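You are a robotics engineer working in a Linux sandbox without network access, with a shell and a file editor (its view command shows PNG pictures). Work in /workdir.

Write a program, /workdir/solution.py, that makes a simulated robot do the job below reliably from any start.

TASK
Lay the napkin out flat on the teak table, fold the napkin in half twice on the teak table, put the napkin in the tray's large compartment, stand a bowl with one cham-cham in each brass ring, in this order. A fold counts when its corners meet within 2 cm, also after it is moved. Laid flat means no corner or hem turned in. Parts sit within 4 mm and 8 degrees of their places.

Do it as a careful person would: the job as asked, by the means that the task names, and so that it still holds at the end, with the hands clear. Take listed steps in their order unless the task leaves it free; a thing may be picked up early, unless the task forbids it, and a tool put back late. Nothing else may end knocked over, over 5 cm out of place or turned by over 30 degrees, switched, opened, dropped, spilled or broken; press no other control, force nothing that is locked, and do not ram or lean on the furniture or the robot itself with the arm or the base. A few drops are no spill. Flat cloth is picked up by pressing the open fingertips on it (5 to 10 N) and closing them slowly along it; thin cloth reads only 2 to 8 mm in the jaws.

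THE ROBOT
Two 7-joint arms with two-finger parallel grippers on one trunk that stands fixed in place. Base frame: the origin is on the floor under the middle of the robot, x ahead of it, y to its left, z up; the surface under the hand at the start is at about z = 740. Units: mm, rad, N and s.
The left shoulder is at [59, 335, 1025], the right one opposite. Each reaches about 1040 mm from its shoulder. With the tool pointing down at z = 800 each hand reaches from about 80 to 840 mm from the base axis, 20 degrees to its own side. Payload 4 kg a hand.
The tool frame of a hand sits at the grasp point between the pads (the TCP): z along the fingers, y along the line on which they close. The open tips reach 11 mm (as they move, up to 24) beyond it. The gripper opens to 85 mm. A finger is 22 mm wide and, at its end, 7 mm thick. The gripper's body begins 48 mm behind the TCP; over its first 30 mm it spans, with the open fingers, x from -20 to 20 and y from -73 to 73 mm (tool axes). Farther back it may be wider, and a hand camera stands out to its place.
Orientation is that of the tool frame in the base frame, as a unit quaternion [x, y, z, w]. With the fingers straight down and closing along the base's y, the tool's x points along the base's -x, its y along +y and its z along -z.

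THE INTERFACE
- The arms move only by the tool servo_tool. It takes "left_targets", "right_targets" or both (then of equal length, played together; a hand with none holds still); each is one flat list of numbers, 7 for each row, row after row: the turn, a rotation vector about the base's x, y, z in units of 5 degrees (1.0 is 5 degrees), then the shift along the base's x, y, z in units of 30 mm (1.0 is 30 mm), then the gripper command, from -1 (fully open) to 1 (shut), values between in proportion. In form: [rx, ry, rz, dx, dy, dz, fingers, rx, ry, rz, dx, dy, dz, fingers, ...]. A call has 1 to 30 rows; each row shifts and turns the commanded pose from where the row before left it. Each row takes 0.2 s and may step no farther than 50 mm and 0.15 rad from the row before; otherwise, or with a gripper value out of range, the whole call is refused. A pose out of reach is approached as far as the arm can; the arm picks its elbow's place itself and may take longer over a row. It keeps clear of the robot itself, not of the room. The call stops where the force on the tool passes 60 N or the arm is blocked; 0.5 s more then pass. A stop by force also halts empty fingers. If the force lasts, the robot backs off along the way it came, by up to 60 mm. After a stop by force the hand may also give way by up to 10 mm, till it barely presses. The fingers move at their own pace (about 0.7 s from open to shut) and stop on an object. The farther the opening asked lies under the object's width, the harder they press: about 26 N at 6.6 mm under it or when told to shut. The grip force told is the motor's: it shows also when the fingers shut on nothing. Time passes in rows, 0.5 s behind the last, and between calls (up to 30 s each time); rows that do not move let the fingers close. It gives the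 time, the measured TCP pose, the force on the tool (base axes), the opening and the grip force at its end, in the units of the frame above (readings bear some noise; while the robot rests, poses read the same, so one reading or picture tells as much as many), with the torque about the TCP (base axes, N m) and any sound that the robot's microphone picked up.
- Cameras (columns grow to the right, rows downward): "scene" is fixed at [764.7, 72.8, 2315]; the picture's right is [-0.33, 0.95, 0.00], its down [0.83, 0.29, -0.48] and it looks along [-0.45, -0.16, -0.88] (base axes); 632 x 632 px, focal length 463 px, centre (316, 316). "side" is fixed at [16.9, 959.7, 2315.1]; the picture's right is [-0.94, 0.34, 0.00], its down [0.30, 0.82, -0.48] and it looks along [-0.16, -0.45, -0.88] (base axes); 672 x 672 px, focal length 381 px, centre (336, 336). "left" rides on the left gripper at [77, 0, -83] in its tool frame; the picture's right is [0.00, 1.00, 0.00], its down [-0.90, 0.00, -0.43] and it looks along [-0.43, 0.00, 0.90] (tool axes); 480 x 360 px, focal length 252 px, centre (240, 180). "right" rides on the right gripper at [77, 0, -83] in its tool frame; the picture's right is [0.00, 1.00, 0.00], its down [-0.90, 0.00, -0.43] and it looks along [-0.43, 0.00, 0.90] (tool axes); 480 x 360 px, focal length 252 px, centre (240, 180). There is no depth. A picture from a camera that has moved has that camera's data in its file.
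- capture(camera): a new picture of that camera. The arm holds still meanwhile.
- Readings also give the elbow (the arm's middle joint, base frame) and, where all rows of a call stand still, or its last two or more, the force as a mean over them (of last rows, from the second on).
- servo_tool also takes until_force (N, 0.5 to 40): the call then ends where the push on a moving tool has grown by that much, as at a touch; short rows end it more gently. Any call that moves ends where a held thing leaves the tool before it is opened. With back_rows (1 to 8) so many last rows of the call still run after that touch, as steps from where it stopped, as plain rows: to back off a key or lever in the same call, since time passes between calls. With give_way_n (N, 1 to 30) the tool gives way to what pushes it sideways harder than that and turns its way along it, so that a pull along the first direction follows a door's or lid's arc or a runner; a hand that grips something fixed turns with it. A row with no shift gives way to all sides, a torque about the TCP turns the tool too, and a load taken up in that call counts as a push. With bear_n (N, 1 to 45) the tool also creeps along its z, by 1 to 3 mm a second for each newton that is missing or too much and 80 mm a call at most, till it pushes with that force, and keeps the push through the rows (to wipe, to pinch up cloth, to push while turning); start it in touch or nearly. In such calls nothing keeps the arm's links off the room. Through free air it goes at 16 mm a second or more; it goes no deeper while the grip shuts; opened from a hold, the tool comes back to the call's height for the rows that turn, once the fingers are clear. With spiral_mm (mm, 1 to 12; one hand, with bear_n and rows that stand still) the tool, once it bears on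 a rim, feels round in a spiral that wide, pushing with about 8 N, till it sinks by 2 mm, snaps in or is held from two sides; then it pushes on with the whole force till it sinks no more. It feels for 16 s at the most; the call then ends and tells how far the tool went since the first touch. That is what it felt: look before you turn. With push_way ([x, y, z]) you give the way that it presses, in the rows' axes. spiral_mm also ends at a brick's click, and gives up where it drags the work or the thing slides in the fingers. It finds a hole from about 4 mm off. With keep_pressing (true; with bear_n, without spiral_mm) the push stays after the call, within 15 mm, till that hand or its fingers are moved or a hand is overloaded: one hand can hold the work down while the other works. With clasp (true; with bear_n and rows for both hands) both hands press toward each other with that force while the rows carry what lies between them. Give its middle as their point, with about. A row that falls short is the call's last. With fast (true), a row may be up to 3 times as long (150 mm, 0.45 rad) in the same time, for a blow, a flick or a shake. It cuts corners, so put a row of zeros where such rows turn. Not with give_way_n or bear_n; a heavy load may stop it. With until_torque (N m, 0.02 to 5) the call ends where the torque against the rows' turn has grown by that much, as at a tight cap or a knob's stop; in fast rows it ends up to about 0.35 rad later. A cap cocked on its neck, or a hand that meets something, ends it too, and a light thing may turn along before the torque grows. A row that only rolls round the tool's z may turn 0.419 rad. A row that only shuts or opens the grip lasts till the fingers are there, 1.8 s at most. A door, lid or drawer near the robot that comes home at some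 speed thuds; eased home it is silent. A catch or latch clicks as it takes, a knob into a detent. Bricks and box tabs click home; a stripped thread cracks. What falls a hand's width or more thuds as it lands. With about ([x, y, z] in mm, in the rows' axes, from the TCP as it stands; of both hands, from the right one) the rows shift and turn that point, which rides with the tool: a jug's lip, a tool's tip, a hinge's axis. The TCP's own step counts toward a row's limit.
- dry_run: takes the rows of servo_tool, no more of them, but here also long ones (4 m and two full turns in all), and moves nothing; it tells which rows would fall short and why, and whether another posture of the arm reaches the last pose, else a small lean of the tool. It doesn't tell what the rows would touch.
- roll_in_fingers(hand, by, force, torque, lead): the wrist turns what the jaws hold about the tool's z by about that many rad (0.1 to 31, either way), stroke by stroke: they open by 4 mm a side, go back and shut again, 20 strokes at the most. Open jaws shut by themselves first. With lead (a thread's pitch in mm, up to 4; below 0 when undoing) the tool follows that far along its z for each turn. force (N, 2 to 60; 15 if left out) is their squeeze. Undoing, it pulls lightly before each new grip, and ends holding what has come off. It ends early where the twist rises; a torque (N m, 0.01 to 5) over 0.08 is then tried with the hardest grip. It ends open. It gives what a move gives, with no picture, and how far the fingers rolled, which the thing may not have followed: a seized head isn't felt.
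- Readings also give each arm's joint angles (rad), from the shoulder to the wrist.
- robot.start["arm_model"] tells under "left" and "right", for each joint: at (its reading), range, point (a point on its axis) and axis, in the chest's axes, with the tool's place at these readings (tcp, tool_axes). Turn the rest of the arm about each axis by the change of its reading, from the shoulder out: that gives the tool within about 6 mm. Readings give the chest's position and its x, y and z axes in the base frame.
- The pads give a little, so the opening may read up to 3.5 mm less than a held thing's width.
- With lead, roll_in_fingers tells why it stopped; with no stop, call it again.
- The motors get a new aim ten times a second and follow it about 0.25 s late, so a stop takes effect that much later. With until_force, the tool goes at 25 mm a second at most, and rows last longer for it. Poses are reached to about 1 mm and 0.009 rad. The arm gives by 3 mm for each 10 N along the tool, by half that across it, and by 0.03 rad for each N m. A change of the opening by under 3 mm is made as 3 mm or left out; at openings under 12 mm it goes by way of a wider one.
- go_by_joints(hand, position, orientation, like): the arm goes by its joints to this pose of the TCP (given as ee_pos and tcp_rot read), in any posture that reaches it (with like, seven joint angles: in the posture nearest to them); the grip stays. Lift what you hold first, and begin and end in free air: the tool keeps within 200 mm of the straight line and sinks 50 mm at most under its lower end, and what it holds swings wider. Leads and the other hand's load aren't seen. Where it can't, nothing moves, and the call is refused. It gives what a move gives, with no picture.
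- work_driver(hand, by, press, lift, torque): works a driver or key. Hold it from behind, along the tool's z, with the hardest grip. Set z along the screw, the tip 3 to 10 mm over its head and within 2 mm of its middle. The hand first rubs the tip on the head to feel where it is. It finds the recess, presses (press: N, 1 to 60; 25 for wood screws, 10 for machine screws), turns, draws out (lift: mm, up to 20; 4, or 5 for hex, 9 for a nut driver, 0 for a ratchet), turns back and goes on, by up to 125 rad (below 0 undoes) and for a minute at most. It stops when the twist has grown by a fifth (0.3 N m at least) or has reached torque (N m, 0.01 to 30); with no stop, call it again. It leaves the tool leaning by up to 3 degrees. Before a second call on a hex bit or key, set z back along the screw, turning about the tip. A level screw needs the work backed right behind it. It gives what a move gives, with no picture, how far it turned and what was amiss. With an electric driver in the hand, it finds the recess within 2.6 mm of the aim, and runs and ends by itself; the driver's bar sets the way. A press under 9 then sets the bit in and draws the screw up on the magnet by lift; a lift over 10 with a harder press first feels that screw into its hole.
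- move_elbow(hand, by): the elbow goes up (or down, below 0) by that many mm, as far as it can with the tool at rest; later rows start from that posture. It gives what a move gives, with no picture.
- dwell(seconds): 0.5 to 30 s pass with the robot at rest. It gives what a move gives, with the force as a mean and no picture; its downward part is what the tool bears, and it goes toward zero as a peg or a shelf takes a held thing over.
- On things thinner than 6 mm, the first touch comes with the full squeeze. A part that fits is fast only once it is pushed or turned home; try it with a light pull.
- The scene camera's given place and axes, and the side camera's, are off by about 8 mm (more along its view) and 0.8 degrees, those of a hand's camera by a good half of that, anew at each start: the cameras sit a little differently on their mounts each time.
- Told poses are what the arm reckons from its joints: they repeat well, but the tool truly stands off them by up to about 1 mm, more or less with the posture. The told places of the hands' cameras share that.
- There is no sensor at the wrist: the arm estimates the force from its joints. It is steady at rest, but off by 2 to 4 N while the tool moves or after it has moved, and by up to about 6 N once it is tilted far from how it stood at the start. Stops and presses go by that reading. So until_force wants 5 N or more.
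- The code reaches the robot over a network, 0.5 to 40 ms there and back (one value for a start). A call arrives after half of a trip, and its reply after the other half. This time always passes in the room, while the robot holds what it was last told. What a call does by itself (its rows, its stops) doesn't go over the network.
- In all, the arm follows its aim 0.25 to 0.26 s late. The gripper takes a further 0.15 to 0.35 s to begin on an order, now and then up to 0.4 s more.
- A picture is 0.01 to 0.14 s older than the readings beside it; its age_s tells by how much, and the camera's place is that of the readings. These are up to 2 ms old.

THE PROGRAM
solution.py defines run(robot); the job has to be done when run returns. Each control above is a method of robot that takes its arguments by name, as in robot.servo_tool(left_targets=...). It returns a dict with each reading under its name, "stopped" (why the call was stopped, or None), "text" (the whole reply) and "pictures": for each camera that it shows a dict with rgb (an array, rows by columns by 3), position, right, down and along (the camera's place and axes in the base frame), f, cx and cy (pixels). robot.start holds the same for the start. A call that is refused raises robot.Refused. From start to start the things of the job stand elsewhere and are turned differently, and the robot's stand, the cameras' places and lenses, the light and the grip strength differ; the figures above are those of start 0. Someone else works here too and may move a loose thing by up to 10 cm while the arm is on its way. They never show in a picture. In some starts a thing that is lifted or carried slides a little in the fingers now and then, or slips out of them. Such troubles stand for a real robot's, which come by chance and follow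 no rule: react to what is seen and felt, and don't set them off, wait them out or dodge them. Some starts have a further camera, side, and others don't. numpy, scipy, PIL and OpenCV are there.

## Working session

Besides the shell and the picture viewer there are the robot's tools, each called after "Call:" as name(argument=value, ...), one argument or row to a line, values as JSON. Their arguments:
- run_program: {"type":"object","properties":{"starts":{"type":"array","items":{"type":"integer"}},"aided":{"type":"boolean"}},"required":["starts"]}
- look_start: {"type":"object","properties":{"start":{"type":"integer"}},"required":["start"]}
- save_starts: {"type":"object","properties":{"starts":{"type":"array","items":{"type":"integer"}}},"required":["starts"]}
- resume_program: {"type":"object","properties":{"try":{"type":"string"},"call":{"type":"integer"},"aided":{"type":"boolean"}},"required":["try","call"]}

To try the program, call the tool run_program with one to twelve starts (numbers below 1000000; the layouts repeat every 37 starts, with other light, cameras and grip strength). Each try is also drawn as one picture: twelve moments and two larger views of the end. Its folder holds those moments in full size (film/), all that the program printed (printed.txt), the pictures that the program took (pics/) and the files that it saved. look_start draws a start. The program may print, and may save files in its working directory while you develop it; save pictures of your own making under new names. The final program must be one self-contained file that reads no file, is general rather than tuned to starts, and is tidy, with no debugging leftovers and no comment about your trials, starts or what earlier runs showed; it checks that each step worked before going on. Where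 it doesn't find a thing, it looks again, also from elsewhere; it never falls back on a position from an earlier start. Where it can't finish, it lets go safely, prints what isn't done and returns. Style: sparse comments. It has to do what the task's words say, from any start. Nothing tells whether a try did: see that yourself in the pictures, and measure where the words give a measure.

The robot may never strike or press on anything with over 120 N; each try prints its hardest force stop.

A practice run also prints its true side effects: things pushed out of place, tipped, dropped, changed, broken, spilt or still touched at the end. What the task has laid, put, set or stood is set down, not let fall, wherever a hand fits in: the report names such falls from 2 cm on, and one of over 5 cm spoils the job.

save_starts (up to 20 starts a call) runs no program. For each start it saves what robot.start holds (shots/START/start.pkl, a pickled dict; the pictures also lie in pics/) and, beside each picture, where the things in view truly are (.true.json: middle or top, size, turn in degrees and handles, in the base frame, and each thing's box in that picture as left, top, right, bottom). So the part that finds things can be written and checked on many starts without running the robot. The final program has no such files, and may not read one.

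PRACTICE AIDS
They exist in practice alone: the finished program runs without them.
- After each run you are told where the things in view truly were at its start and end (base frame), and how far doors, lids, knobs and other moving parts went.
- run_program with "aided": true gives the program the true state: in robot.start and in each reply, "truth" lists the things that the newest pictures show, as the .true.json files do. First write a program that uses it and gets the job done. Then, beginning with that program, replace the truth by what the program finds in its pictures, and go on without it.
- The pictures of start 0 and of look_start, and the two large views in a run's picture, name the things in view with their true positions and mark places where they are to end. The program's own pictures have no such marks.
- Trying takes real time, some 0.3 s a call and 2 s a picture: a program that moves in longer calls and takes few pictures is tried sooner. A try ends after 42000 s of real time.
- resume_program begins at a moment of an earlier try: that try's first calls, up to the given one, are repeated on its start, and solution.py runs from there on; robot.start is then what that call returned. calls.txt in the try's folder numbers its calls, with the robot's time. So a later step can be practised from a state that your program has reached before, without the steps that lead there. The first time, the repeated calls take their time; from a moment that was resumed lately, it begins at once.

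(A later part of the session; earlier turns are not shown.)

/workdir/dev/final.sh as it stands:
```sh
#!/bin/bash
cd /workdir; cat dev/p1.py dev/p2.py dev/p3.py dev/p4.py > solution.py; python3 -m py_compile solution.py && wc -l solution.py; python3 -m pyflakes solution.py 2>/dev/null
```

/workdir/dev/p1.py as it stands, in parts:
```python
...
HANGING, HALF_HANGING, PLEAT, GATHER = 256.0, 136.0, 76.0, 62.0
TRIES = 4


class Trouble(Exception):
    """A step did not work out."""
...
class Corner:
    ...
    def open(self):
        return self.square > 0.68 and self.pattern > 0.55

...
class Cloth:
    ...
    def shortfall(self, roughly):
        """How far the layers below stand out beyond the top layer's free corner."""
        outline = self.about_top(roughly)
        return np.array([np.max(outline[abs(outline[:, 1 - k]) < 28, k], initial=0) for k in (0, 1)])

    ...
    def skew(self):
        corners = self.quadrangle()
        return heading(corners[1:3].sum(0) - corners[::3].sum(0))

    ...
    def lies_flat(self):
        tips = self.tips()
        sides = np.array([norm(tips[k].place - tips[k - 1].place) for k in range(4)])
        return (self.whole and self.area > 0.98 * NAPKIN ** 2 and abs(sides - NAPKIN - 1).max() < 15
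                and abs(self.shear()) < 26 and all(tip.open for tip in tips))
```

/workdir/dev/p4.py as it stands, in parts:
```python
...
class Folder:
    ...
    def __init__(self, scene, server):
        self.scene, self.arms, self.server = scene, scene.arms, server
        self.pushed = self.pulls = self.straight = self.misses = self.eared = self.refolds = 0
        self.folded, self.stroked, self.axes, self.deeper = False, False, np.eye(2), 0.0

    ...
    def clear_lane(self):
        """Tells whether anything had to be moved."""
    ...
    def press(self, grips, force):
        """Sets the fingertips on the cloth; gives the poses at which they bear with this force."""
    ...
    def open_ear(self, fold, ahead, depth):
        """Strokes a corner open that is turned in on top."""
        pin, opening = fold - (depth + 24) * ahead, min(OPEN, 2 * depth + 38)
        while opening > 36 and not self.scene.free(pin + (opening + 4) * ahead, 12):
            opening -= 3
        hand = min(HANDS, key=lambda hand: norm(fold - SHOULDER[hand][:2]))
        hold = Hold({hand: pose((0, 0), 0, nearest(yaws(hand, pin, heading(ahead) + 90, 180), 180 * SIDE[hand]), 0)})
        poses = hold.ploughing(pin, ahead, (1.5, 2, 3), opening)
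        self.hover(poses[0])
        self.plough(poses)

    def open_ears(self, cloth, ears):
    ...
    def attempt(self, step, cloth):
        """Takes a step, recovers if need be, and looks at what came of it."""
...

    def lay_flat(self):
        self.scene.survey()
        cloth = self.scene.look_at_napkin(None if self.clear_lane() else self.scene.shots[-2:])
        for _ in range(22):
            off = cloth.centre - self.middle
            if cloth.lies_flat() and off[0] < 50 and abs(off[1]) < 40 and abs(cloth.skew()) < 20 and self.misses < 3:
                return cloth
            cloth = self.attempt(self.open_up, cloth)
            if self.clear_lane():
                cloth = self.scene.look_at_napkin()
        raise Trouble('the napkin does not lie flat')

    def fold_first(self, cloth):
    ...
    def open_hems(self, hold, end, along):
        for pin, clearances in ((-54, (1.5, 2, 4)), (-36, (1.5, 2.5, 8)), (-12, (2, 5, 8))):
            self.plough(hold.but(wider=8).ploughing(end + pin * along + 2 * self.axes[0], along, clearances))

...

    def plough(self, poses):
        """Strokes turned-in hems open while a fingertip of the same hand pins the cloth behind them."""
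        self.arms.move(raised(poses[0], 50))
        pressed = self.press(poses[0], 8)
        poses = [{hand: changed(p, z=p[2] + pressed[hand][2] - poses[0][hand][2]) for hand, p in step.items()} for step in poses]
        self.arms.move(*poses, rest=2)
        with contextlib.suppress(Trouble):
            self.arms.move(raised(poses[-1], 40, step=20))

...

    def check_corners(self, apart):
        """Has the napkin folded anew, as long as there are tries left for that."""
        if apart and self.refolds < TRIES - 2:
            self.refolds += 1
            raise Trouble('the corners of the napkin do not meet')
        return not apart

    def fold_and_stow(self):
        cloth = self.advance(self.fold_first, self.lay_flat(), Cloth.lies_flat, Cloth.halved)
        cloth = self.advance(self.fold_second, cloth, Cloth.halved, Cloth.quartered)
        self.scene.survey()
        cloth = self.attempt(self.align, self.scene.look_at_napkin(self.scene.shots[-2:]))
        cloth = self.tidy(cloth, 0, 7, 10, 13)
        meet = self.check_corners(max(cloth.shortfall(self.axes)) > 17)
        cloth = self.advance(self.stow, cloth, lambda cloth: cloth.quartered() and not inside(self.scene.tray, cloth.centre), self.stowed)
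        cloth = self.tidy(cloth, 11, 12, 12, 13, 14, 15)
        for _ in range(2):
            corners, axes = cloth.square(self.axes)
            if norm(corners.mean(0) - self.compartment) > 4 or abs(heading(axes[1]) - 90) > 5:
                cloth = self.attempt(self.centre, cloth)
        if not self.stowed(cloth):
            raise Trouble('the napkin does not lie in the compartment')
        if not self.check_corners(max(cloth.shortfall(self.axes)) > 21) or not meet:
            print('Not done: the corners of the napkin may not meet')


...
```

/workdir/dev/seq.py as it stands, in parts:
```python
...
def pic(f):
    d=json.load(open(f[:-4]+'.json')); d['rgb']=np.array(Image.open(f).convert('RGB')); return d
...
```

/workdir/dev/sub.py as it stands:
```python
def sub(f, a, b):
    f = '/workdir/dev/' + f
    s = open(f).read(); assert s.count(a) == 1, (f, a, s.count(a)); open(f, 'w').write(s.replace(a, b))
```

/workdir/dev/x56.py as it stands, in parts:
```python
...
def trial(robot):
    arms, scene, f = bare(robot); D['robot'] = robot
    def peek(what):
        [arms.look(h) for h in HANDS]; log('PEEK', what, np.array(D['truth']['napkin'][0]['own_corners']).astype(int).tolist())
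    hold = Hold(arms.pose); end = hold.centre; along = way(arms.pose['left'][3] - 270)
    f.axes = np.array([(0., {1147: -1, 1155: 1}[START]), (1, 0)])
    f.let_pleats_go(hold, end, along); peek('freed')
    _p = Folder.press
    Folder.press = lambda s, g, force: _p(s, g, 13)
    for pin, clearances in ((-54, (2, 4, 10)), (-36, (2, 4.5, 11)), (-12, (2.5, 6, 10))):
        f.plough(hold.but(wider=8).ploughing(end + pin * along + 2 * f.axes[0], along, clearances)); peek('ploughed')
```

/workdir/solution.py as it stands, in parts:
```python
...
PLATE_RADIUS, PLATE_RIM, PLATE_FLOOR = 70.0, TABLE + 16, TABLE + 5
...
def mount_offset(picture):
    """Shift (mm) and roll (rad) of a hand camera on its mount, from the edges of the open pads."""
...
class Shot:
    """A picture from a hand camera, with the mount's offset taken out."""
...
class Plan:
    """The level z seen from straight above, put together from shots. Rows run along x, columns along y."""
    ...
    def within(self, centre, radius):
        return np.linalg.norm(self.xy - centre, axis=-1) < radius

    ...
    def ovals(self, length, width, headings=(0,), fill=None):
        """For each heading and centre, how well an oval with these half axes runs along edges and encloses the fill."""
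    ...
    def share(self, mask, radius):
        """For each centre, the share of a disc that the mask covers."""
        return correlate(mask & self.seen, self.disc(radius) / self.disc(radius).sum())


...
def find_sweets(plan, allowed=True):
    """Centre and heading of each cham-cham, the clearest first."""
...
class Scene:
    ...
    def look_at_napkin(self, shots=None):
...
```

Call:
run_program(
  starts=[1159,1160,1161,1162,1163,1164,1165,1166,1167,1168,1169,1170],
)

```text
start 1159: the program ran to its end; ended at 654 s after 360 calls; force stops 0; side effects: none; picture: runs/132_start1159/film.png
truly, at the start (base frame, mm): napkin middle [480.0, -114.0, 764.0], its own corners [[577.0, -136.0, 741.0], [578.0, -47.0, 741.0], [461.0, -14.0, 741.0], [393.0, -220.0, 741.0]], 27% lying open; teak table top [583.0, -92.0, 740.0], turned 90.0 degrees; tray's large compartment top [534.0, -400.0, 744.0], turned 90.0 degrees; steel katori bowl middle [325.0, 313.0, 754.0], turned -145.0 degrees; coconut cham-cham middle [592.0, 118.0, 755.0], turned -164.0 degrees; steel katori bowl middle [423.0, 110.0, 754.0], turned -120.0 degrees; coconut cham-cham middle [607.0, 65.0, 755.0], turned -164.0 degrees; teal tray middle [483.0, -400.0, 749.0], turned -90.0 degrees; sweets plate middle [600.0, 91.0, 748.0], turned 106.0 degrees; chrome bezel middle [615.0, 472.0, 743.0], turned -90.0 degrees; large brass crown middle [505.0, 505.0, 747.0], turned -90.0 degrees; stove knob middle [705.0, 475.0, 751.0], turned -55.0 degrees
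truly, at the end (base frame, mm): napkin middle [532.0, -401.0, 747.0], its own corners [[461.0, -330.0, 752.0], [462.0, -323.0, 745.0], [461.0, -319.0, 745.0], [462.0, -330.0, 751.0]], 26% lying open; teak table top [583.0, -92.0, 740.0], turned 90.0 degrees; tray's large compartment top [534.0, -400.0, 744.0], turned 90.0 degrees; steel katori bowl middle [380.0, -450.0, 758.0], turned -145.0 degrees; coconut cham-cham middle [380.0, -349.0, 758.0], turned -168.0 degrees; steel katori bowl middle [379.0, -350.0, 758.0], turned -119.0 degrees; coconut cham-cham middle [380.0, -451.0, 758.0], turned -168.0 degrees; burner body middle [505.0, 625.0, 754.0], turned -90.0 degrees; large brass crown middle [505.0, 505.0, 747.0], turned -90.0 degrees; teal tray middle [483.0, -400.0, 749.0], turned -90.0 degrees; table stove middle [585.0, 810.0, 775.0], turned -90.0 degrees

start 1160: the program ran to its end; ended at 765 s after 478 calls; force stops 0; side effects: none; picture: runs/132_start1160/film.png
truly, at the start (base frame, mm): napkin middle [624.0, 315.0, 763.0], its own corners [[704.0, 241.0, 741.0], [688.0, 343.0, 740.0], [636.0, 405.0, 741.0], [510.0, 241.0, 741.0]], 30% lying open; teak table top [683.0, 308.0, 740.0], turned 90.0 degrees; tray's large compartment top [634.0, 0.0, 744.0], turned 90.0 degrees; steel katori bowl middle [487.0, 676.0, 754.0], turned 100.0 degrees; coconut cham-cham middle [716.0, 561.0, 755.0], turned -155.0 degrees; steel katori bowl middle [476.0, 558.0, 754.0], turned 179.0 degrees; coconut cham-cham middle [739.0, 511.0, 755.0], turned -155.0 degrees; teal tray middle [583.0, 0.0, 749.0], turned -90.0 degrees
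truly, at the end (base frame, mm): napkin middle [639.0, 2.0, 746.0], its own corners [[716.0, 81.0, 746.0], [715.0, 74.0, 745.0], [707.0, 66.0, 748.0], [708.0, 77.0, 749.0]], 26% lying open; teak table top [683.0, 308.0, 740.0], turned 90.0 degrees; tray's large compartment top [634.0, 0.0, 744.0], turned 90.0 degrees; steel katori bowl middle [487.0, 676.0, 754.0], turned 100.0 degrees; coconut cham-cham middle [742.0, 504.0, 757.0], turned -165.0 degrees; steel katori bowl middle [476.0, 558.0, 754.0], turned 179.0 degrees; coconut cham-cham middle [478.0, 559.0, 754.0], turned -156.0 degrees
Trying again: the cham-cham is not in the bowl
Trying again: no loose cham-cham can be found
Trying again: no loose cham-cham can be found
Trying again: no loose cham-cham can be found
Trying again: no loose cham-cham can be found
Trying again: no loose cham-cham can be found
Trying again: no loose cham-cham can be found
Trying again: no loose cham-cham can be found
Not done: the bowls are not in the rings with a cham-cham each

start 1161: the program ran to its end; ended at 376 s after 230 calls; force stops 0; side effects: none; picture: runs/132_start1161/film.png
truly, at the start (base frame, mm): napkin middle [571.0, -71.0, 767.0], its own corners [[672.0, -90.0, 741.0], [613.0, -1.0, 741.0], [531.0, 29.0, 741.0], [502.0, -179.0, 741.0]], 24% lying open; teak table top [633.0, -42.0, 740.0], turned 90.0 degrees; tray's large compartment top [584.0, -350.0, 744.0], turned 90.0 degrees; steel katori bowl middle [500.0, 355.0, 754.0], turned 147.0 degrees; coconut cham-cham middle [698.0, 214.0, 755.0], turned -176.0 degrees; steel katori bowl middle [407.0, 214.0, 754.0], turned 35.0 degrees; coconut cham-cham middle [702.0, 159.0, 755.0], turned -176.0 degrees; teal tray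 middle [533.0, -350.0, 749.0], turned -90.0 degrees; sweets plate middle [700.0, 186.0, 748.0], turned 94.0 degrees; large brass crown middle [555.0, 555.0, 747.0], turned -90.0 degrees; chrome bezel middle [665.0, 522.0, 743.0], turned -90.0 degrees
truly, at the end (base frame, mm): napkin middle [590.0, -351.0, 748.0], its own corners [[661.0, -283.0, 745.0], [655.0, -284.0, 745.0], [663.0, -275.0, 750.0], [665.0, -284.0, 746.0]], 24% lying open; teak table top [633.0, -42.0, 740.0], turned 90.0 degrees; tray's large compartment top [584.0, -350.0, 744.0], turned 90.0 degrees; steel katori bowl middle [430.0, -399.0, 758.0], turned 147.0 degrees; coconut cham-cham middle [430.0, -302.0, 758.0], turned -173.0 degrees; steel katori bowl middle [429.0, -300.0, 758.0], turned 36.0 degrees; coconut cham-cham middle [431.0, -400.0, 758.0], turned -165.0 degrees; burner body middle [555.0, 675.0, 754.0], turned -90.0 degrees; large brass crown middle [555.0, 555.0, 747.0], turned -90.0 degrees

start 1162: the program ran to its end; ended at 724 s after 401 calls; force stops 0; side effects: none; picture: runs/132_start1162/film.png
truly, at the start (base frame, mm): napkin middle [474.0, -76.0, 761.0], its own corners [[569.0, -85.0, 741.0], [531.0, -5.0, 741.0], [454.0, 48.0, 741.0], [374.0, -171.0, 741.0]], 32% lying open; teak table top [583.0, -42.0, 740.0], turned 90.0 degrees; tray's large compartment top [534.0, -350.0, 744.0], turned 90.0 degrees; steel katori bowl middle [443.0, 371.0, 754.0], turned -106.0 degrees; coconut cham-cham middle [600.0, 161.0, 755.0], turned -173.0 degrees; steel katori bowl middle [372.0, 208.0, 754.0], turned -78.0 degrees; coconut cham-cham middle [607.0, 107.0, 755.0], turned -173.0 degrees; teal tray middle [483.0, -350.0,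 749.0], turned -90.0 degrees; sweets plate middle [604.0, 134.0, 748.0], turned 97.0 degrees; chrome bezel middle [615.0, 522.0, 743.0], turned -90.0 degrees; large brass crown middle [505.0, 555.0, 747.0], turned -90.0 degrees
truly, at the end (base frame, mm): napkin middle [538.0, -354.0, 747.0], its own corners [[617.0, -293.0, 745.0], [616.0, -279.0, 751.0], [620.0, -289.0, 755.0], [616.0, -291.0, 745.0]], 26% lying open; teak table top [583.0, -42.0, 740.0], turned 90.0 degrees; tray's large compartment top [534.0, -350.0, 744.0], turned 90.0 degrees; steel katori bowl middle [380.0, -400.0, 758.0], turned -107.0 degrees; coconut cham-cham middle [380.0, -301.0, 758.0], turned -168.0 degrees; steel katori bowl middle [380.0, -301.0, 758.0], turned -78.0 degrees; coconut cham-cham middle [380.0, -400.0, 758.0], turned -159.0 degrees; burner body middle [505.0, 675.0, 754.0], turned -90.0 degrees; large brass crown middle [505.0, 555.0, 747.0], turned -90.0 degrees; teal tray middle [483.0, -350.0, 749.0], turned -90.0 degrees; chrome bezel middle [615.0, 522.0, 743.0], turned -90.0 degrees

start 1163: the program ran to its end; ended at 858 s after 469 calls; force stops 0; side effects: none; picture: runs/132_start1163/film.png
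truly, at the start (base frame, mm): napkin middle [612.0, -25.0, 766.0], its own corners [[711.0, -35.0, 741.0], [630.0, 43.0, 741.0], [583.0, 67.0, 741.0], [544.0, -122.0, 741.0]], 22% lying open; teak table top [683.0, 8.0, 740.0], turned 90.0 degrees; tray's large compartment top [634.0, -300.0, 744.0], turned 90.0 degrees; steel katori bowl middle [502.0, 352.0, 754.0], turned -169.0 degrees; coconut cham-cham middle [660.0, 222.0, 755.0], turned 180.0 degrees; steel katori bowl middle [510.0, 217.0, 754.0], turned 167.0 degrees; coconut cham-cham middle [660.0, 167.0, 755.0], turned 180.0 degrees; sweets plate middle [660.0, 195.0, 748.0], turned 90.0 degrees; teal tray middle [583.0, -300.0, 749.0], turned -90.0 degrees
truly, at the end (base frame, mm): napkin middle [636.0, -298.0, 748.0], its own corners [[710.0, -223.0, 745.0], [667.0, -251.0, 745.0], [718.0, -238.0, 756.0], [716.0, -230.0, 763.0]], 27% lying open; teak table top [683.0, 8.0, 740.0], turned 90.0 degrees; tray's large compartment top [634.0, -301.0, 744.0], turned 91.0 degrees; steel katori bowl middle [479.0, -353.0, 758.0], turned -168.0 degrees; coconut cham-cham middle [479.0, -253.0, 758.0], turned -179.0 degrees; steel katori bowl middle [478.0, -254.0, 758.0], turned 167.0 degrees; coconut cham-cham middle [478.0, -352.0, 758.0], turned -179.0 degrees; large brass crown middle [605.0, 605.0, 747.0], turned -90.0 degrees; burner body middle [605.0, 725.0, 754.0], turned -90.0 degrees
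Trying again: the fingers do not hold the cloth

start 1164: the program ran to its end; ended at 546 s after 393 calls; force stops 0; side effects: none; picture: runs/132_start1164/film.png
truly, at the start (base frame, mm): napkin middle [582.0, -7.0, 764.0], its own corners [[679.0, -40.0, 741.0], [610.0, 35.0, 741.0], [558.0, 74.0, 741.0], [515.0, -112.0, 741.0]], 23% lying open; teak table top [683.0, 8.0, 740.0], turned 90.0 degrees; tray's large compartment top [634.0, -300.0, 744.0], turned 90.0 degrees; steel katori bowl middle [413.0, 374.0, 754.0], turned 125.0 degrees; coconut cham-cham middle [702.0, 252.0, 755.0], turned 159.0 degrees; steel katori bowl middle [457.0, 210.0, 754.0], turned -55.0 degrees; coconut cham-cham middle [683.0, 201.0, 755.0], turned 159.0 degrees; teal tray middle [583.0, -300.0, 749.0], turned -90.0 degrees; sweets plate middle [692.0, 227.0, 748.0], turned 69.0 degrees
truly, at the end (base frame, mm): napkin middle [535.0, -70.0, 756.0], its own corners [[552.0, -96.0, 745.0], [467.0, 8.0, 741.0], [487.0, -178.0, 741.0], [652.0, -152.0, 760.0]], 44% lying open; teak table top [683.0, 8.0, 740.0], turned 90.0 degrees; tray's large compartment top [687.0, -45.0, 744.0], turned 93.0 degrees; steel katori bowl middle [413.0, 374.0, 754.0], turned 125.0 degrees; coconut cham-cham middle [702.0, 252.0, 755.0], turned 159.0 degrees; steel katori bowl middle [506.0, 241.0, 754.0], turned -53.0 degrees; coconut cham-cham middle [683.0, 201.0, 755.0], turned 159.0 degrees; large brass crown middle [605.0, 605.0, 747.0], turned -90.0 degrees; burner body middle [605.0, 725.0, 754.0], turned -90.0 degrees
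Trying again: the napkin cannot be seen whole
Trying again: the tray cannot be found
Trying again: the tray cannot be found
Trying again: the tray cannot be found
Not done: the napkin is not folded twice and in the tray
Trying again: the tray cannot be found
Trying again: the tray cannot be found
Trying again: the tray cannot be found
Trying again: the tray cannot be found
Trying again: the tray cannot be found
Trying again: the tray cannot be found
Trying again: the tray cannot be found
Trying again: the tray cannot be found
Not done: the bowls are not in the rings with a cham-cham each

start 1165: the program ran to its end; ended at 948 s after 508 calls; force stops 0; side effects: none; picture: runs/132_start1165/film.png
truly, at the start (base frame, mm): napkin middle [515.0, -58.0, 765.0], its own corners [[599.0, -121.0, 741.0], [576.0, -14.0, 741.0], [524.0, 41.0, 741.0], [418.0, -140.0, 741.0]], 24% lying open; teak table top [633.0, -92.0, 740.0], turned 90.0 degrees; tray's large compartment top [584.0, -400.0, 744.0], turned 90.0 degrees; steel katori bowl middle [522.0, 254.0, 754.0], turned 144.0 degrees; coconut cham-cham middle [668.0, 134.0, 755.0], turned 179.0 degrees; steel katori bowl middle [396.0, 127.0, 754.0], turned 117.0 degrees; coconut cham-cham middle [666.0, 80.0, 755.0], turned 179.0 degrees; teal tray middle [533.0, -400.0, 749.0], turned -90.0 degrees; sweets plate middle [667.0, 107.0, 748.0], turned 89.0 degrees
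truly, at the end (base frame, mm): napkin middle [586.0, -399.0, 747.0], its own corners [[659.0, -321.0, 751.0], [659.0, -333.0, 762.0], [661.0, -336.0, 760.0], [655.0, -319.0, 745.0]], 27% lying open; teak table top [633.0, -92.0, 740.0], turned 90.0 degrees; tray's large compartment top [584.0, -400.0, 744.0], turned 90.0 degrees; steel katori bowl middle [430.0, -449.0, 758.0], turned 143.0 degrees; coconut cham-cham middle [428.0, -350.0, 758.0], turned -180.0 degrees; steel katori bowl middle [429.0, -350.0, 758.0], turned 118.0 degrees; coconut cham-cham middle [431.0, -449.0, 758.0], turned -170.0 degrees; burner body middle [555.0, 625.0, 754.0], turned -90.0 degrees; large brass crown middle [555.0, 505.0, 747.0], turned -90.0 degrees; teal tray middle [533.0, -400.0, 749.0], turned -90.0 degrees

start 1166: the program ran to its end; ended at 487 s after 275 calls; force stops 0; side effects: none; picture: runs/132_start1166/film.png
truly, at the start (base frame, mm): napkin middle [559.0, -109.0, 763.0], its own corners [[634.0, -182.0, 741.0], [607.0, -82.0, 741.0], [571.0, -17.0, 743.0], [463.0, -194.0, 741.0]], 25% lying open; teak table top [633.0, -92.0, 740.0], turned 90.0 degrees; tray's large compartment top [584.0, -400.0, 744.0], turned 90.0 degrees; steel katori bowl middle [416.0, 303.0, 754.0], turned -110.0 degrees; coconut cham-cham middle [559.0, 235.0, 755.0], turned -170.0 degrees; steel katori bowl middle [421.0, 146.0, 754.0], turned 10.0 degrees; coconut cham-cham middle [569.0, 181.0, 755.0], turned -170.0 degrees; teal tray middle [533.0, -400.0, 749.0], turned -90.0 degrees; sweets plate middle [564.0, 208.0, 748.0], turned 100.0 degrees
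truly, at the end (base frame, mm): napkin middle [580.0, -399.0, 747.0], its own corners [[512.0, -328.0, 758.0], [510.0, -321.0, 745.0], [512.0, -319.0, 749.0], [513.0, -324.0, 756.0]], 26% lying open; teak table top [633.0, -92.0, 740.0], turned 90.0 degrees; tray's large compartment top [584.0, -400.0, 744.0], turned 90.0 degrees; steel katori bowl middle [429.0, -451.0, 758.0], turned -111.0 degrees; coconut cham-cham middle [429.0, -451.0, 758.0], turned -170.0 degrees; steel katori bowl middle [431.0, -350.0, 758.0], turned 10.0 degrees; coconut cham-cham middle [434.0, -350.0, 758.0], turned -168.0 degrees; burner body middle [555.0, 625.0, 754.0], turned -90.0 degrees; large brass crown middle [555.0, 505.0, 747.0], turned -90.0 degrees; teal tray middle [533.0, -400.0, 749.0], turned -90.0 degrees

start 1167: the program ran to its end; ended at 466 s after 267 calls; force stops 0; side effects: none; picture: runs/132_start1167/film.png
truly, at the start (base frame, mm): napkin middle [434.0, -92.0, 766.0], its own corners [[528.0, -145.0, 741.0], [476.0, -56.0, 741.0], [436.0, 19.0, 741.0], [331.0, -172.0, 741.0]], 27% lying open; teak table top [483.0, -92.0, 740.0], turned 90.0 degrees; tray's large compartment top [434.0, -400.0, 744.0], turned 90.0 degrees; steel katori bowl middle [350.0, 220.0, 754.0], turned -6.0 degrees; coconut cham-cham middle [542.0, 121.0, 755.0], turned 163.0 degrees; steel katori bowl middle [331.0, 114.0, 754.0], turned -77.0 degrees; coconut cham-cham middle [525.0, 68.0, 755.0], turned 163.0 degrees; sweets plate middle [534.0, 95.0, 748.0], turned 73.0 degrees; teal tray middle [383.0, -400.0, 749.0], turned -90.0 degrees; chrome bezel middle [515.0, 472.0, 743.0], turned -90.0 degrees; stove knob middle [605.0, 475.0,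 751.0], turned -55.0 degrees
truly, at the end (base frame, mm): napkin middle [434.0, -399.0, 746.0], its own corners [[503.0, -316.0, 745.0], [493.0, -318.0, 745.0], [501.0, -327.0, 747.0], [500.0, -316.0, 746.0]], 26% lying open; teak table top [483.0, -92.0, 740.0], turned 90.0 degrees; tray's large compartment top [434.0, -400.0, 744.0], turned 90.0 degrees; steel katori bowl middle [279.0, -449.0, 758.0], turned -6.0 degrees; coconut cham-cham middle [281.0, -347.0, 758.0], turned 175.0 degrees; steel katori bowl middle [280.0, -349.0, 758.0], turned -71.0 degrees; coconut cham-cham middle [280.0, -448.0, 758.0], turned 168.0 degrees; burner body middle [405.0, 625.0, 754.0], turned -90.0 degrees; large brass crown middle [405.0, 505.0, 747.0], turned -90.0 degrees; table stove middle [485.0, 810.0, 775.0], turned -90.0 degrees; teal tray middle [383.0, -400.0, 749.0], turned -90.0 degrees; blue spill dish middle [552.0, 600.0, 747.0], turned -90.0 degrees; chrome bezel middle [515.0, 472.0, 743.0], turned -90.0 degrees; stove knob middle [605.0, 475.0, 751.0], turned -55.0 degrees

start 1168: the program ran to its end; ended at 2270 s after 1202 calls; force stops 0; side effects: none; picture: runs/132_start1168/film.png
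truly, at the start (base frame, mm): napkin middle [409.0, -228.0, 764.0], its own corners [[495.0, -293.0, 741.0], [470.0, -189.0, 741.0], [443.0, -129.0, 741.0], [284.0, -282.0, 741.0]], 26% lying open; teak table top [533.0, -242.0, 740.0], turned 90.0 degrees; tray's large compartment top [484.0, -550.0, 744.0], turned 90.0 degrees; steel katori bowl middle [335.0, 143.0, 754.0], turned 150.0 degrees; coconut cham-cham middle [548.0, 109.0, 755.0], turned 150.0 degrees; steel katori bowl middle [364.0, -7.0, 754.0], turned -150.0 degrees; coconut cham-cham middle [521.0, 61.0, 755.0], turned 150.0 degrees; sweets plate middle [535.0, 85.0, 748.0], turned 60.0 degrees; teal tray middle [433.0, -550.0, 749.0], turned -90.0 degrees; chrome bezel middle [565.0, 322.0, 743.0], turned -90.0 degrees; large brass crown middle [455.0, 355.0, 747.0], turned -90.0 degrees; stove knob middle [655.0, 325.0, 751.0], turned -55.0 degrees
truly, at the end (base frame, mm): napkin middle [485.0, -544.0, 748.0], its own corners [[560.0, -472.0, 746.0], [519.0, -485.0, 764.0], [545.0, -476.0, 754.0], [562.0, -471.0, 745.0]], 26% lying open; teak table top [533.0, -242.0, 740.0], turned 90.0 degrees; tray's large compartment top [484.0, -550.0, 744.0], turned 90.0 degrees; steel katori bowl middle [329.0, -601.0, 758.0], turned 148.0 degrees; coconut cham-cham middle [330.0, -500.0, 758.0], turned 150.0 degrees; steel katori bowl middle [330.0, -501.0, 758.0], turned -150.0 degrees; coconut cham-cham middle [330.0, -600.0, 758.0], turned 149.0 degrees; teal tray middle [433.0, -550.0, 749.0], turned -90.0 degrees; table stove middle [535.0, 660.0, 775.0], turned -90.0 degrees; burner body middle [455.0, 475.0, 754.0], turned -90.0 degrees; large brass crown middle [455.0, 355.0, 747.0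], turned -90.0 degrees
Trying again: the fingers do not hold the cloth
Trying again: stopped in row 2 (right hand): the held thing left the tool; the commanded pose is now the measured one
Trying again: the fingers do not hold the cloth
Trying again: the napkin does not lie flat
Trying again: a hand fell short
Trying again: a hand fell short
Trying again: the napkin does not lie flat
Trying again: a hand fell short

start 1169: the program ran to its end; ended at 2695 s after 1392 calls; force stops 0; side effects: none; picture: runs/132_start1169/film.png
truly, at the start (base frame, mm): napkin middle [686.0, -104.0, 767.0], its own corners [[774.0, -157.0, 741.0], [722.0, -62.0, 740.0], [677.0, -6.0, 741.0], [586.0, -186.0, 748.0]], 24% lying open; teak table top [733.0, -142.0, 740.0], turned 90.0 degrees; tray's large compartment top [684.0, -450.0, 744.0], turned 90.0 degrees; steel katori bowl middle [515.0, 267.0, 754.0], turned -65.0 degrees; coconut cham-cham middle [675.0, 169.0, 755.0], turned -162.0 degrees; steel katori bowl middle [504.0, 80.0, 754.0], turned 83.0 degrees; coconut cham-cham middle [692.0, 117.0, 755.0], turned -162.0 degrees; sweets plate middle [684.0, 143.0, 748.0], turned 108.0 degrees
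truly, at the end (base frame, mm): napkin middle [678.0, -446.0, 749.0], its own corners [[629.0, -375.0, 764.0], [601.0, -372.0, 746.0], [593.0, -375.0, 747.0], [606.0, -382.0, 746.0]], 27% lying open; teak table top [733.0, -142.0, 740.0], turned 90.0 degrees; tray's large compartment top [684.0, -450.0, 744.0], turned 90.0 degrees; steel katori bowl middle [530.0, -500.0, 758.0], turned -65.0 degrees; coconut cham-cham middle [532.0, -501.0, 758.0], turned -162.0 degrees; steel katori bowl middle [529.0, -400.0, 758.0], turned 84.0 degrees; coconut cham-cham middle [530.0, -401.0, 758.0], turned -161.0 degrees
Trying again: the corners of the napkin do not meet
Trying again: the fingers do not hold the cloth
Trying again: the napkin does not lie flat
Trying again: the corners of the napkin do not meet
Trying again: a hand fell short
Not done: the corners of the napkin may not meet

start 1170: the program ran to its end; ended at 427 s after 258 calls; force stops 0; side effects: none; picture: runs/132_start1170/film.png
truly, at the start (base frame, mm): napkin middle [549.0, 280.0, 767.0], its own corners [[641.0, 223.0, 741.0], [595.0, 318.0, 741.0], [543.0, 412.0, 741.0], [447.0, 202.0, 741.0]], 29% lying open; teak table top [683.0, 208.0, 740.0], turned 90.0 degrees; tray's large compartment top [634.0, -100.0, 744.0], turned 90.0 degrees; steel katori bowl middle [483.0, 599.0, 754.0], turned 121.0 degrees; coconut cham-cham middle [676.0, 520.0, 755.0], turned 166.0 degrees; steel katori bowl middle [458.0, 464.0, 754.0], turned -112.0 degrees; coconut cham-cham middle [663.0, 467.0, 755.0], turned 166.0 degrees; sweets plate middle [670.0, 493.0, 748.0], turned 76.0 degrees; teal tray middle [583.0, -100.0, 749.0], turned -90.0 degrees; large brass crown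 middle [605.0, 805.0, 747.0], turned -90.0 degrees; chrome bezel middle [715.0, 772.0, 743.0], turned -90.0 degrees; stove knob middle [805.0, 775.0, 751.0], turned -55.0 degrees
truly, at the end (base frame, mm): napkin middle [638.0, -101.0, 747.0], its own corners [[713.0, -22.0, 745.0], [708.0, -25.0, 745.0], [708.0, -37.0, 748.0], [708.0, -25.0, 749.0]], 26% lying open; teak table top [683.0, 208.0, 740.0], turned 90.0 degrees; tray's large compartment top [634.0, -100.0, 744.0], turned 90.0 degrees; steel katori bowl middle [480.0, -150.0, 758.0], turned 115.0 degrees; coconut cham-cham middle [482.0, -150.0, 760.0], turned 157.0 degrees; steel katori bowl middle [481.0, -51.0, 758.0], turned -117.0 degrees; coconut cham-cham middle [482.0, -51.0, 758.0], turned 165.0 degrees
Trying again: stopped in row 2 (left hand): the arm was blocked (arm near the other arm); the commanded pose is now the measured one
Trying again: the cham-cham is not in the bowl
```

```bash
cd /workdir/dev; cat > ed132.py <<'E'
from sub import sub
sub('p4.py', '((-54, (1.5, 2, 4)), (-36, (1.5, 2.5, 8)), (-12, (2, 5, 8)))', '((-54, (2, 4, 10)), (-36, (2, 4.5, 11)), (-12, (2.5, 6, 10)))')
sub('p4.py', '2 * self.axes[0], along, clearances))', '2 * self.axes[0], along, clearances), 13)')
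sub('p4.py', 'def plough(self, poses):', 'def plough(self, poses, force):')
sub('p4.py', 'pressed = self.press(poses[0], 8)', 'pressed = self.press(poses[0], force)')
sub('p4.py', '        self.plough(poses)\n', '        self.plough(poses, 8)\n')
sub('p4.py', '''        for _ in range(22):
            off = cloth.centre - self.middle
            if cloth.lies_flat() and off[0] < 50 and abs(off[1]) < 40 and abs(cloth.skew()) < 20 and self.misses < 3:
                return cloth
            cloth = self.attempt(self.open_up, cloth)
            if self.clear_lane():
                cloth = self.scene.look_at_napkin()
        raise Trouble('the napkin does not lie flat')
''', '''        while not self.ready(cloth):
            if self.openings == OPENINGS:
                raise Trouble('the napkin does not lie flat')
            self.openings += 1
            cloth = self.attempt(self.open_up, cloth)
            if self.clear_lane():
                cloth = self.scene.look_at_napkin()
        return cloth
''')
sub('p4.py', '    def lay_flat(self):\n', '''    def ready(self, cloth):
        """Whether the napkin lies flat where the hands can fold it."""
        off = cloth.centre - self.middle
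        return cloth.lies_flat() and off[0] < 50 and abs(off[1]) < 40 and abs(cloth.skew()) < 20 and self.misses < 3

    def lay_flat(self):
''')
sub('p4.py', 'self.misses = self.eared = self.refolds = 0', 'self.misses = self.eared = self.openings = 0')
sub('p4.py', '''        """Has the napkin folded anew, as long as there are tries left for that."""
        if apart and self.refolds < TRIES - 2:
            self.refolds += 1
            raise Trouble('the corners of the napkin do not meet')
        return not apart
''', '''        if apart:
            print('Not done: the corners of the napkin may not meet')
''')
s = open('p4.py').read()
s = s.replace('''    def check_corners(self, apart):
        if apart:
            print('Not done: the corners of the napkin may not meet')

''', '')
s = s.replace('meet = self.check_corners(max(cloth.shortfall(self.axes)) > 17)', 'apart = max(cloth.shortfall(self.axes))')
s = s.replace('if not self.check_corners(max(cloth.shortfall(self.axes)) > 21) or not meet:', 'if max(apart, *cloth.shortfall(self.axes)) > 20:')
open('p4.py', 'w').write(s)
sub('p1.py', 'TRIES = 4\n', 'TRIES, OPENINGS = 4, 16\n')
E
python3 ed132.py; cd ..; dev/final.sh; diff dev/final_125.py solution.py; grep -n "def find_loose_sweet" -A24 solution.py; python3 - <<'E'
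from PIL import Image
import glob
fs=sorted(glob.glob('runs/132_start1164/film/*'))[:8]+sorted(glob.glob('runs/132_start1160/pics/*.png'))[-4:]
print(fs)
s=Image.new('RGB',(1600,900))
for k,f in enumerate(fs): s.paste(Image.open(f).convert('RGB').resize((400,300)),(400*(k%4),300*(k//4)))
s.save('dev/t.png')
E
```

```text
1637 solution.py
32c32
< TRIES = 4
---
> TRIES, OPENINGS = 4, 16
1096c1096
<         self.pushed = self.pulls = self.straight = self.misses = self.eared = self.refolds = 0
---
>         self.pushed = self.pulls = self.straight = self.misses = self.eared = self.openings = 0
1311c1311
<         self.plough(poses)
---
>         self.plough(poses, 8)
1401a1402,1406
>     def ready(self, cloth):
>         """Whether the napkin lies flat where the hands can fold it."""
>         off = cloth.centre - self.middle
>         return cloth.lies_flat() and off[0] < 50 and abs(off[1]) < 40 and abs(cloth.skew()) < 20 and self.misses < 3
> 
1405,1408c1410,1413
<         for _ in range(22):
<             off = cloth.centre - self.middle
<             if cloth.lies_flat() and off[0] < 50 and abs(off[1]) < 40 and abs(cloth.skew()) < 20 and self.misses < 3:
<                 return cloth
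---
>         while not self.ready(cloth):
>             if self.openings == OPENINGS:
>                 raise Trouble('the napkin does not lie flat')
>             self.openings += 1
1412c1417
<         raise Trouble('the napkin does not lie flat')
---
>         return cloth
1483,1484c1488,1489
<         for pin, clearances in ((-54, (1.5, 2, 4)), (-36, (1.5, 2.5, 8)), (-12, (2, 5, 8))):
<             self.plough(hold.but(wider=8).ploughing(end + pin * along + 2 * self.axes[0], along, clearances))
---
>         for pin, clearances in ((-54, (2, 4, 10)), (-36, (2, 4.5, 11)), (-12, (2.5, 6, 10))):
>             self.plough(hold.but(wider=8).ploughing(end + pin * along + 2 * self.axes[0], along, clearances), 13)
1490c1495
<     def plough(self, poses):
---
>     def plough(self, poses, force):
1493c1498
<         pressed = self.press(poses[0], 8)
---
>         pressed = self.press(poses[0], force)
1584,1590d1588
<     def check_corners(self, apart):
<         """Has the napkin folded anew, as long as there are tries left for that."""
<         if apart and self.refolds < TRIES - 2:
<             self.refolds += 1
<             raise Trouble('the corners of the napkin do not meet')
<         return not apart
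< 
1597c1595
<         meet = self.check_corners(max(cloth.shortfall(self.axes)) > 17)
---
>         apart = max(cloth.shortfall(self.axes))
1606c1604
<         if not self.check_corners(max(cloth.shortfall(self.axes)) > 21) or not meet:
---
>         if max(apart, *cloth.shortfall(self.axes)) > 20:
806:    def find_loose_sweet(self):
807-        """The hand for a cham-cham that is in no bowl, its centre and its heading."""
808-        scene = self.scene
809-
810-        def loose(plan):
811-            allowed = [inside(scene.table, plan.xy)] + [~plan.within(bowl, BOWL_RADIUS + 8) for bowl in scene.bowls]
812-            return find_sweets(plan, np.all(allowed, 0))
813-
814-        def places():
815-            yield scene.plate
816-            scene.survey()
817-            plan = Plan(scene.shots, TABLE + 12, scene.table.mean(0), (scene.table[1] - scene.table[0]) / 2, 1.5)
818-            yield from (centre for centre, _ in loose(plan))
819-            yield from (scene.plate, *scene.bowls, (scene.plate + np.mean(scene.bowls, 0)) / 2)
820-
821-        for place in places():
822-            hand = nearer_hand(place + (0, 100))
823-            for distance in (270, 190, 190):
824-                found = loose(scene.look_at(hand, np.append(place, scene.floor(place) + SWEET_HEIGHT / 2), distance))
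825-                if not found:
826-                    break
827-                centre, along = min(found, key=lambda sweet: norm(sweet[0] - place))
828-                if distance < 200 and norm(centre - place) < 15:
829-                    return hand, centre, along
830-                place = centre
['runs/132_start1164/film/00_0s.png', 'runs/132_start1164/film/01_23s.png', 'runs/132_start1164/film/02_53s.png', 'runs/132_start1164/film/03_81s.png', 'runs/132_start1164/film/04_108s.png', 'runs/132_start1164/film/05_144s.png', 'runs/132_start1164/film/06_174s.png', 'runs/132_start1164/film/07_223s.png', 'runs/132_start1160/pics/518_left.png', 'runs/132_start1160/pics/520_left.png', 'runs/132_start1160/pics/522_left.png', 'runs/132_start1160/pics/525_left.png']
```

View /workdir/dev/t.png

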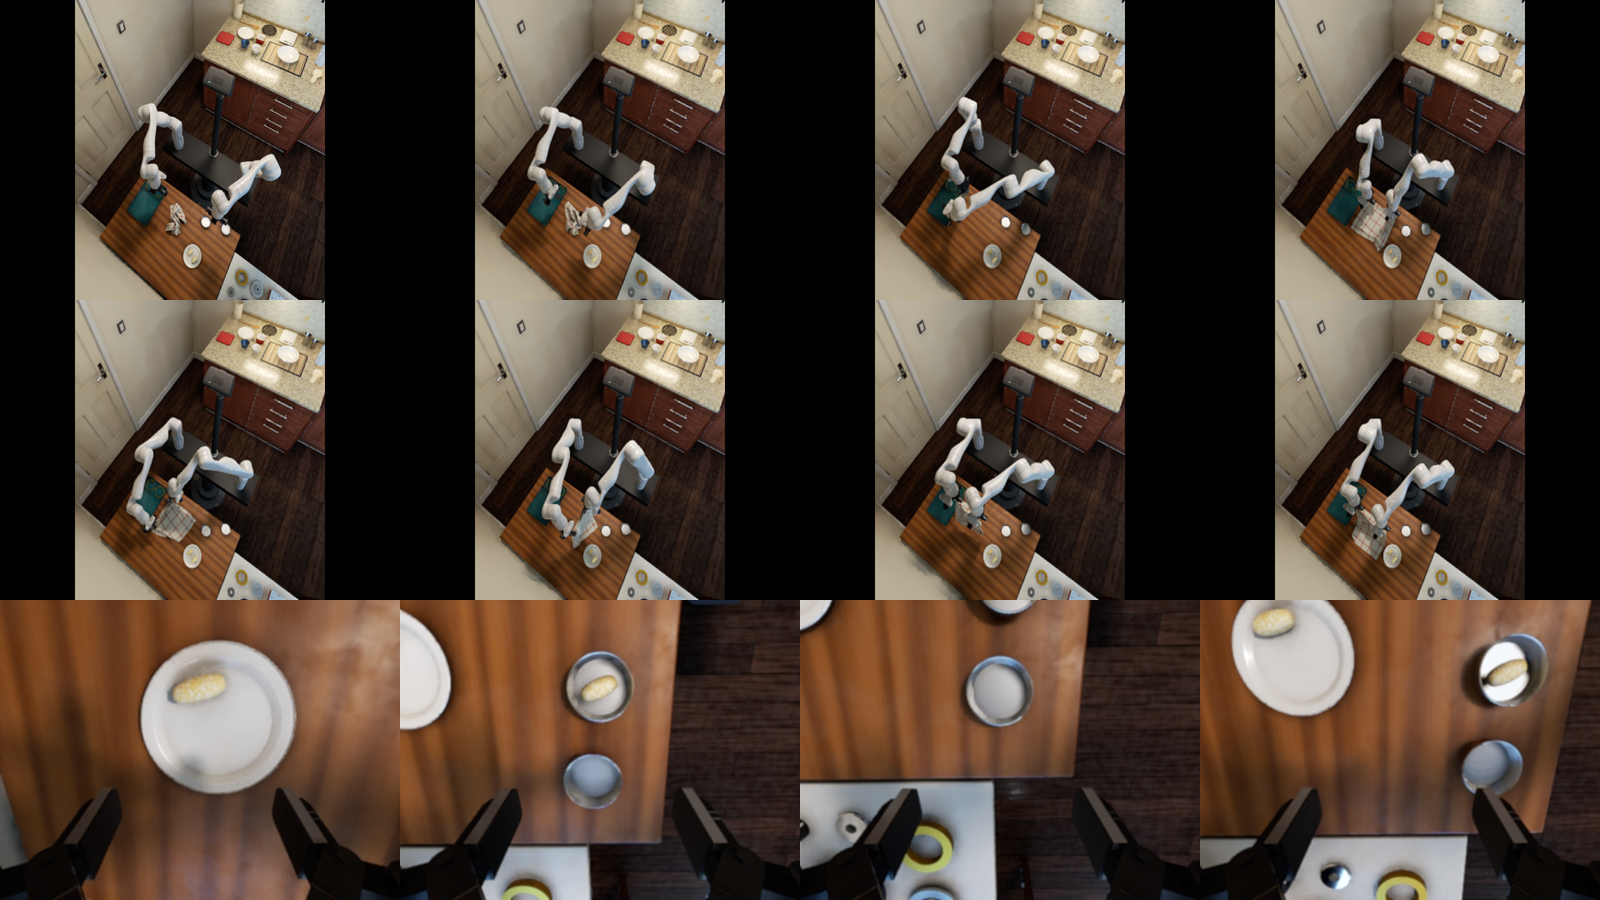

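```bash
cd /workdir; timeout 60 python3 - <<'E'
exec(open('/workdir/dev/seq.py').read().split("if __name__")[0])
P='runs/132_start1160/pics/'
off=mount_offset(pic(P+'000_left.png'))
for n in (518,525):
    plan=Plan([Shot(pic(P+f'{n}_left.png'),off)],755,(735,520),135,0.9)
    sc=plan.ovals(23,12,np.arange(0,180,6),plan.cream).max(0); sh=plan.share(plan.cream>0.4,8)
    near=plan.within(np.array((742,504)),12)
    print(n,'score',sc[near].max().round(2),'share',sh[near].max().round(2),'elsewhere',(sc*(sh>0.7))[~plan.within(np.array((742,504)),25)].max().round(2),find_sweets(plan))
fs=sorted(glob.glob('runs/132_start1164/film/*'))[7:11]
s=Image.new('RGB',(1600,400))
for k,f in enumerate(fs):
    im=Image.open(f).convert('RGB'); w,h=im.size; s.paste(im.crop((int(.14*w),int(.42*h),int(.64*w),h)).resize((400,400)),(400*k,0))
print(fs); s.save('dev/t.png')
E
sed -n 830,832p solution.py
```

```text
518 score 0.91 share 1.0 elsewhere 0.0 [(array([742.2, 503.8]), np.int64(18))]
525 score 1.03 share 0.96 elsewhere 0.0 [(array([744.9, 501.1]), np.int64(12))]
['runs/132_start1164/film/07_223s.png', 'runs/132_start1164/film/08_285s.png', 'runs/132_start1164/film/09_357s.png', 'runs/132_start1164/film/10_444s.png']
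                place = centre
        raise Trouble('no loose cham-cham can be found')
```

View /workdir/dev/t.png

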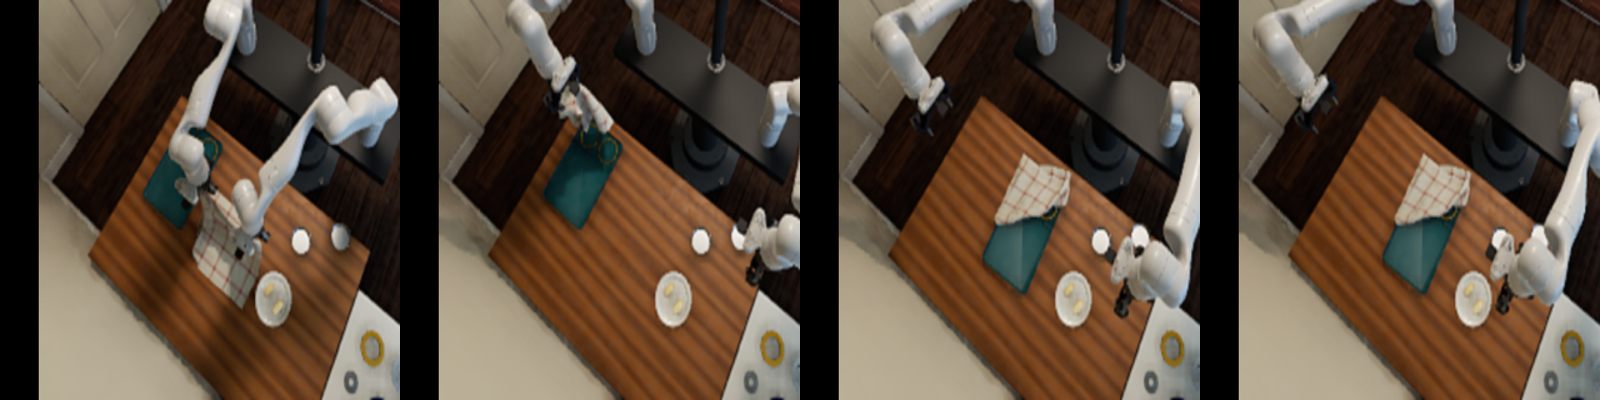

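```bash
cd /workdir/dev; python3 - <<'E'
from sub import sub
sub('p3.py', 'return find_sweets(plan, np.all(allowed, 0))', 'return find_sweets(plan, np.all(allowed, 0) * (1 + 0.25 * plan.within(scene.plate, PLATE_RADIUS)))')
E
cd ..; dev/final.sh; grep -n "0.25 \* plan.within\|clearances), 13\|OPENINGS\|check_corners" solution.py; cp solution.py dev/final_133.py
```

```text
1637 solution.py
32:TRIES, OPENINGS = 4, 16
812:            return find_sweets(plan, np.all(allowed, 0) * (1 + 0.25 * plan.within(scene.plate, PLATE_RADIUS)))
1411:            if self.openings == OPENINGS:
1489:            self.plough(hold.but(wider=8).ploughing(end + pin * along + 2 * self.axes[0], along, clearances), 13)
```

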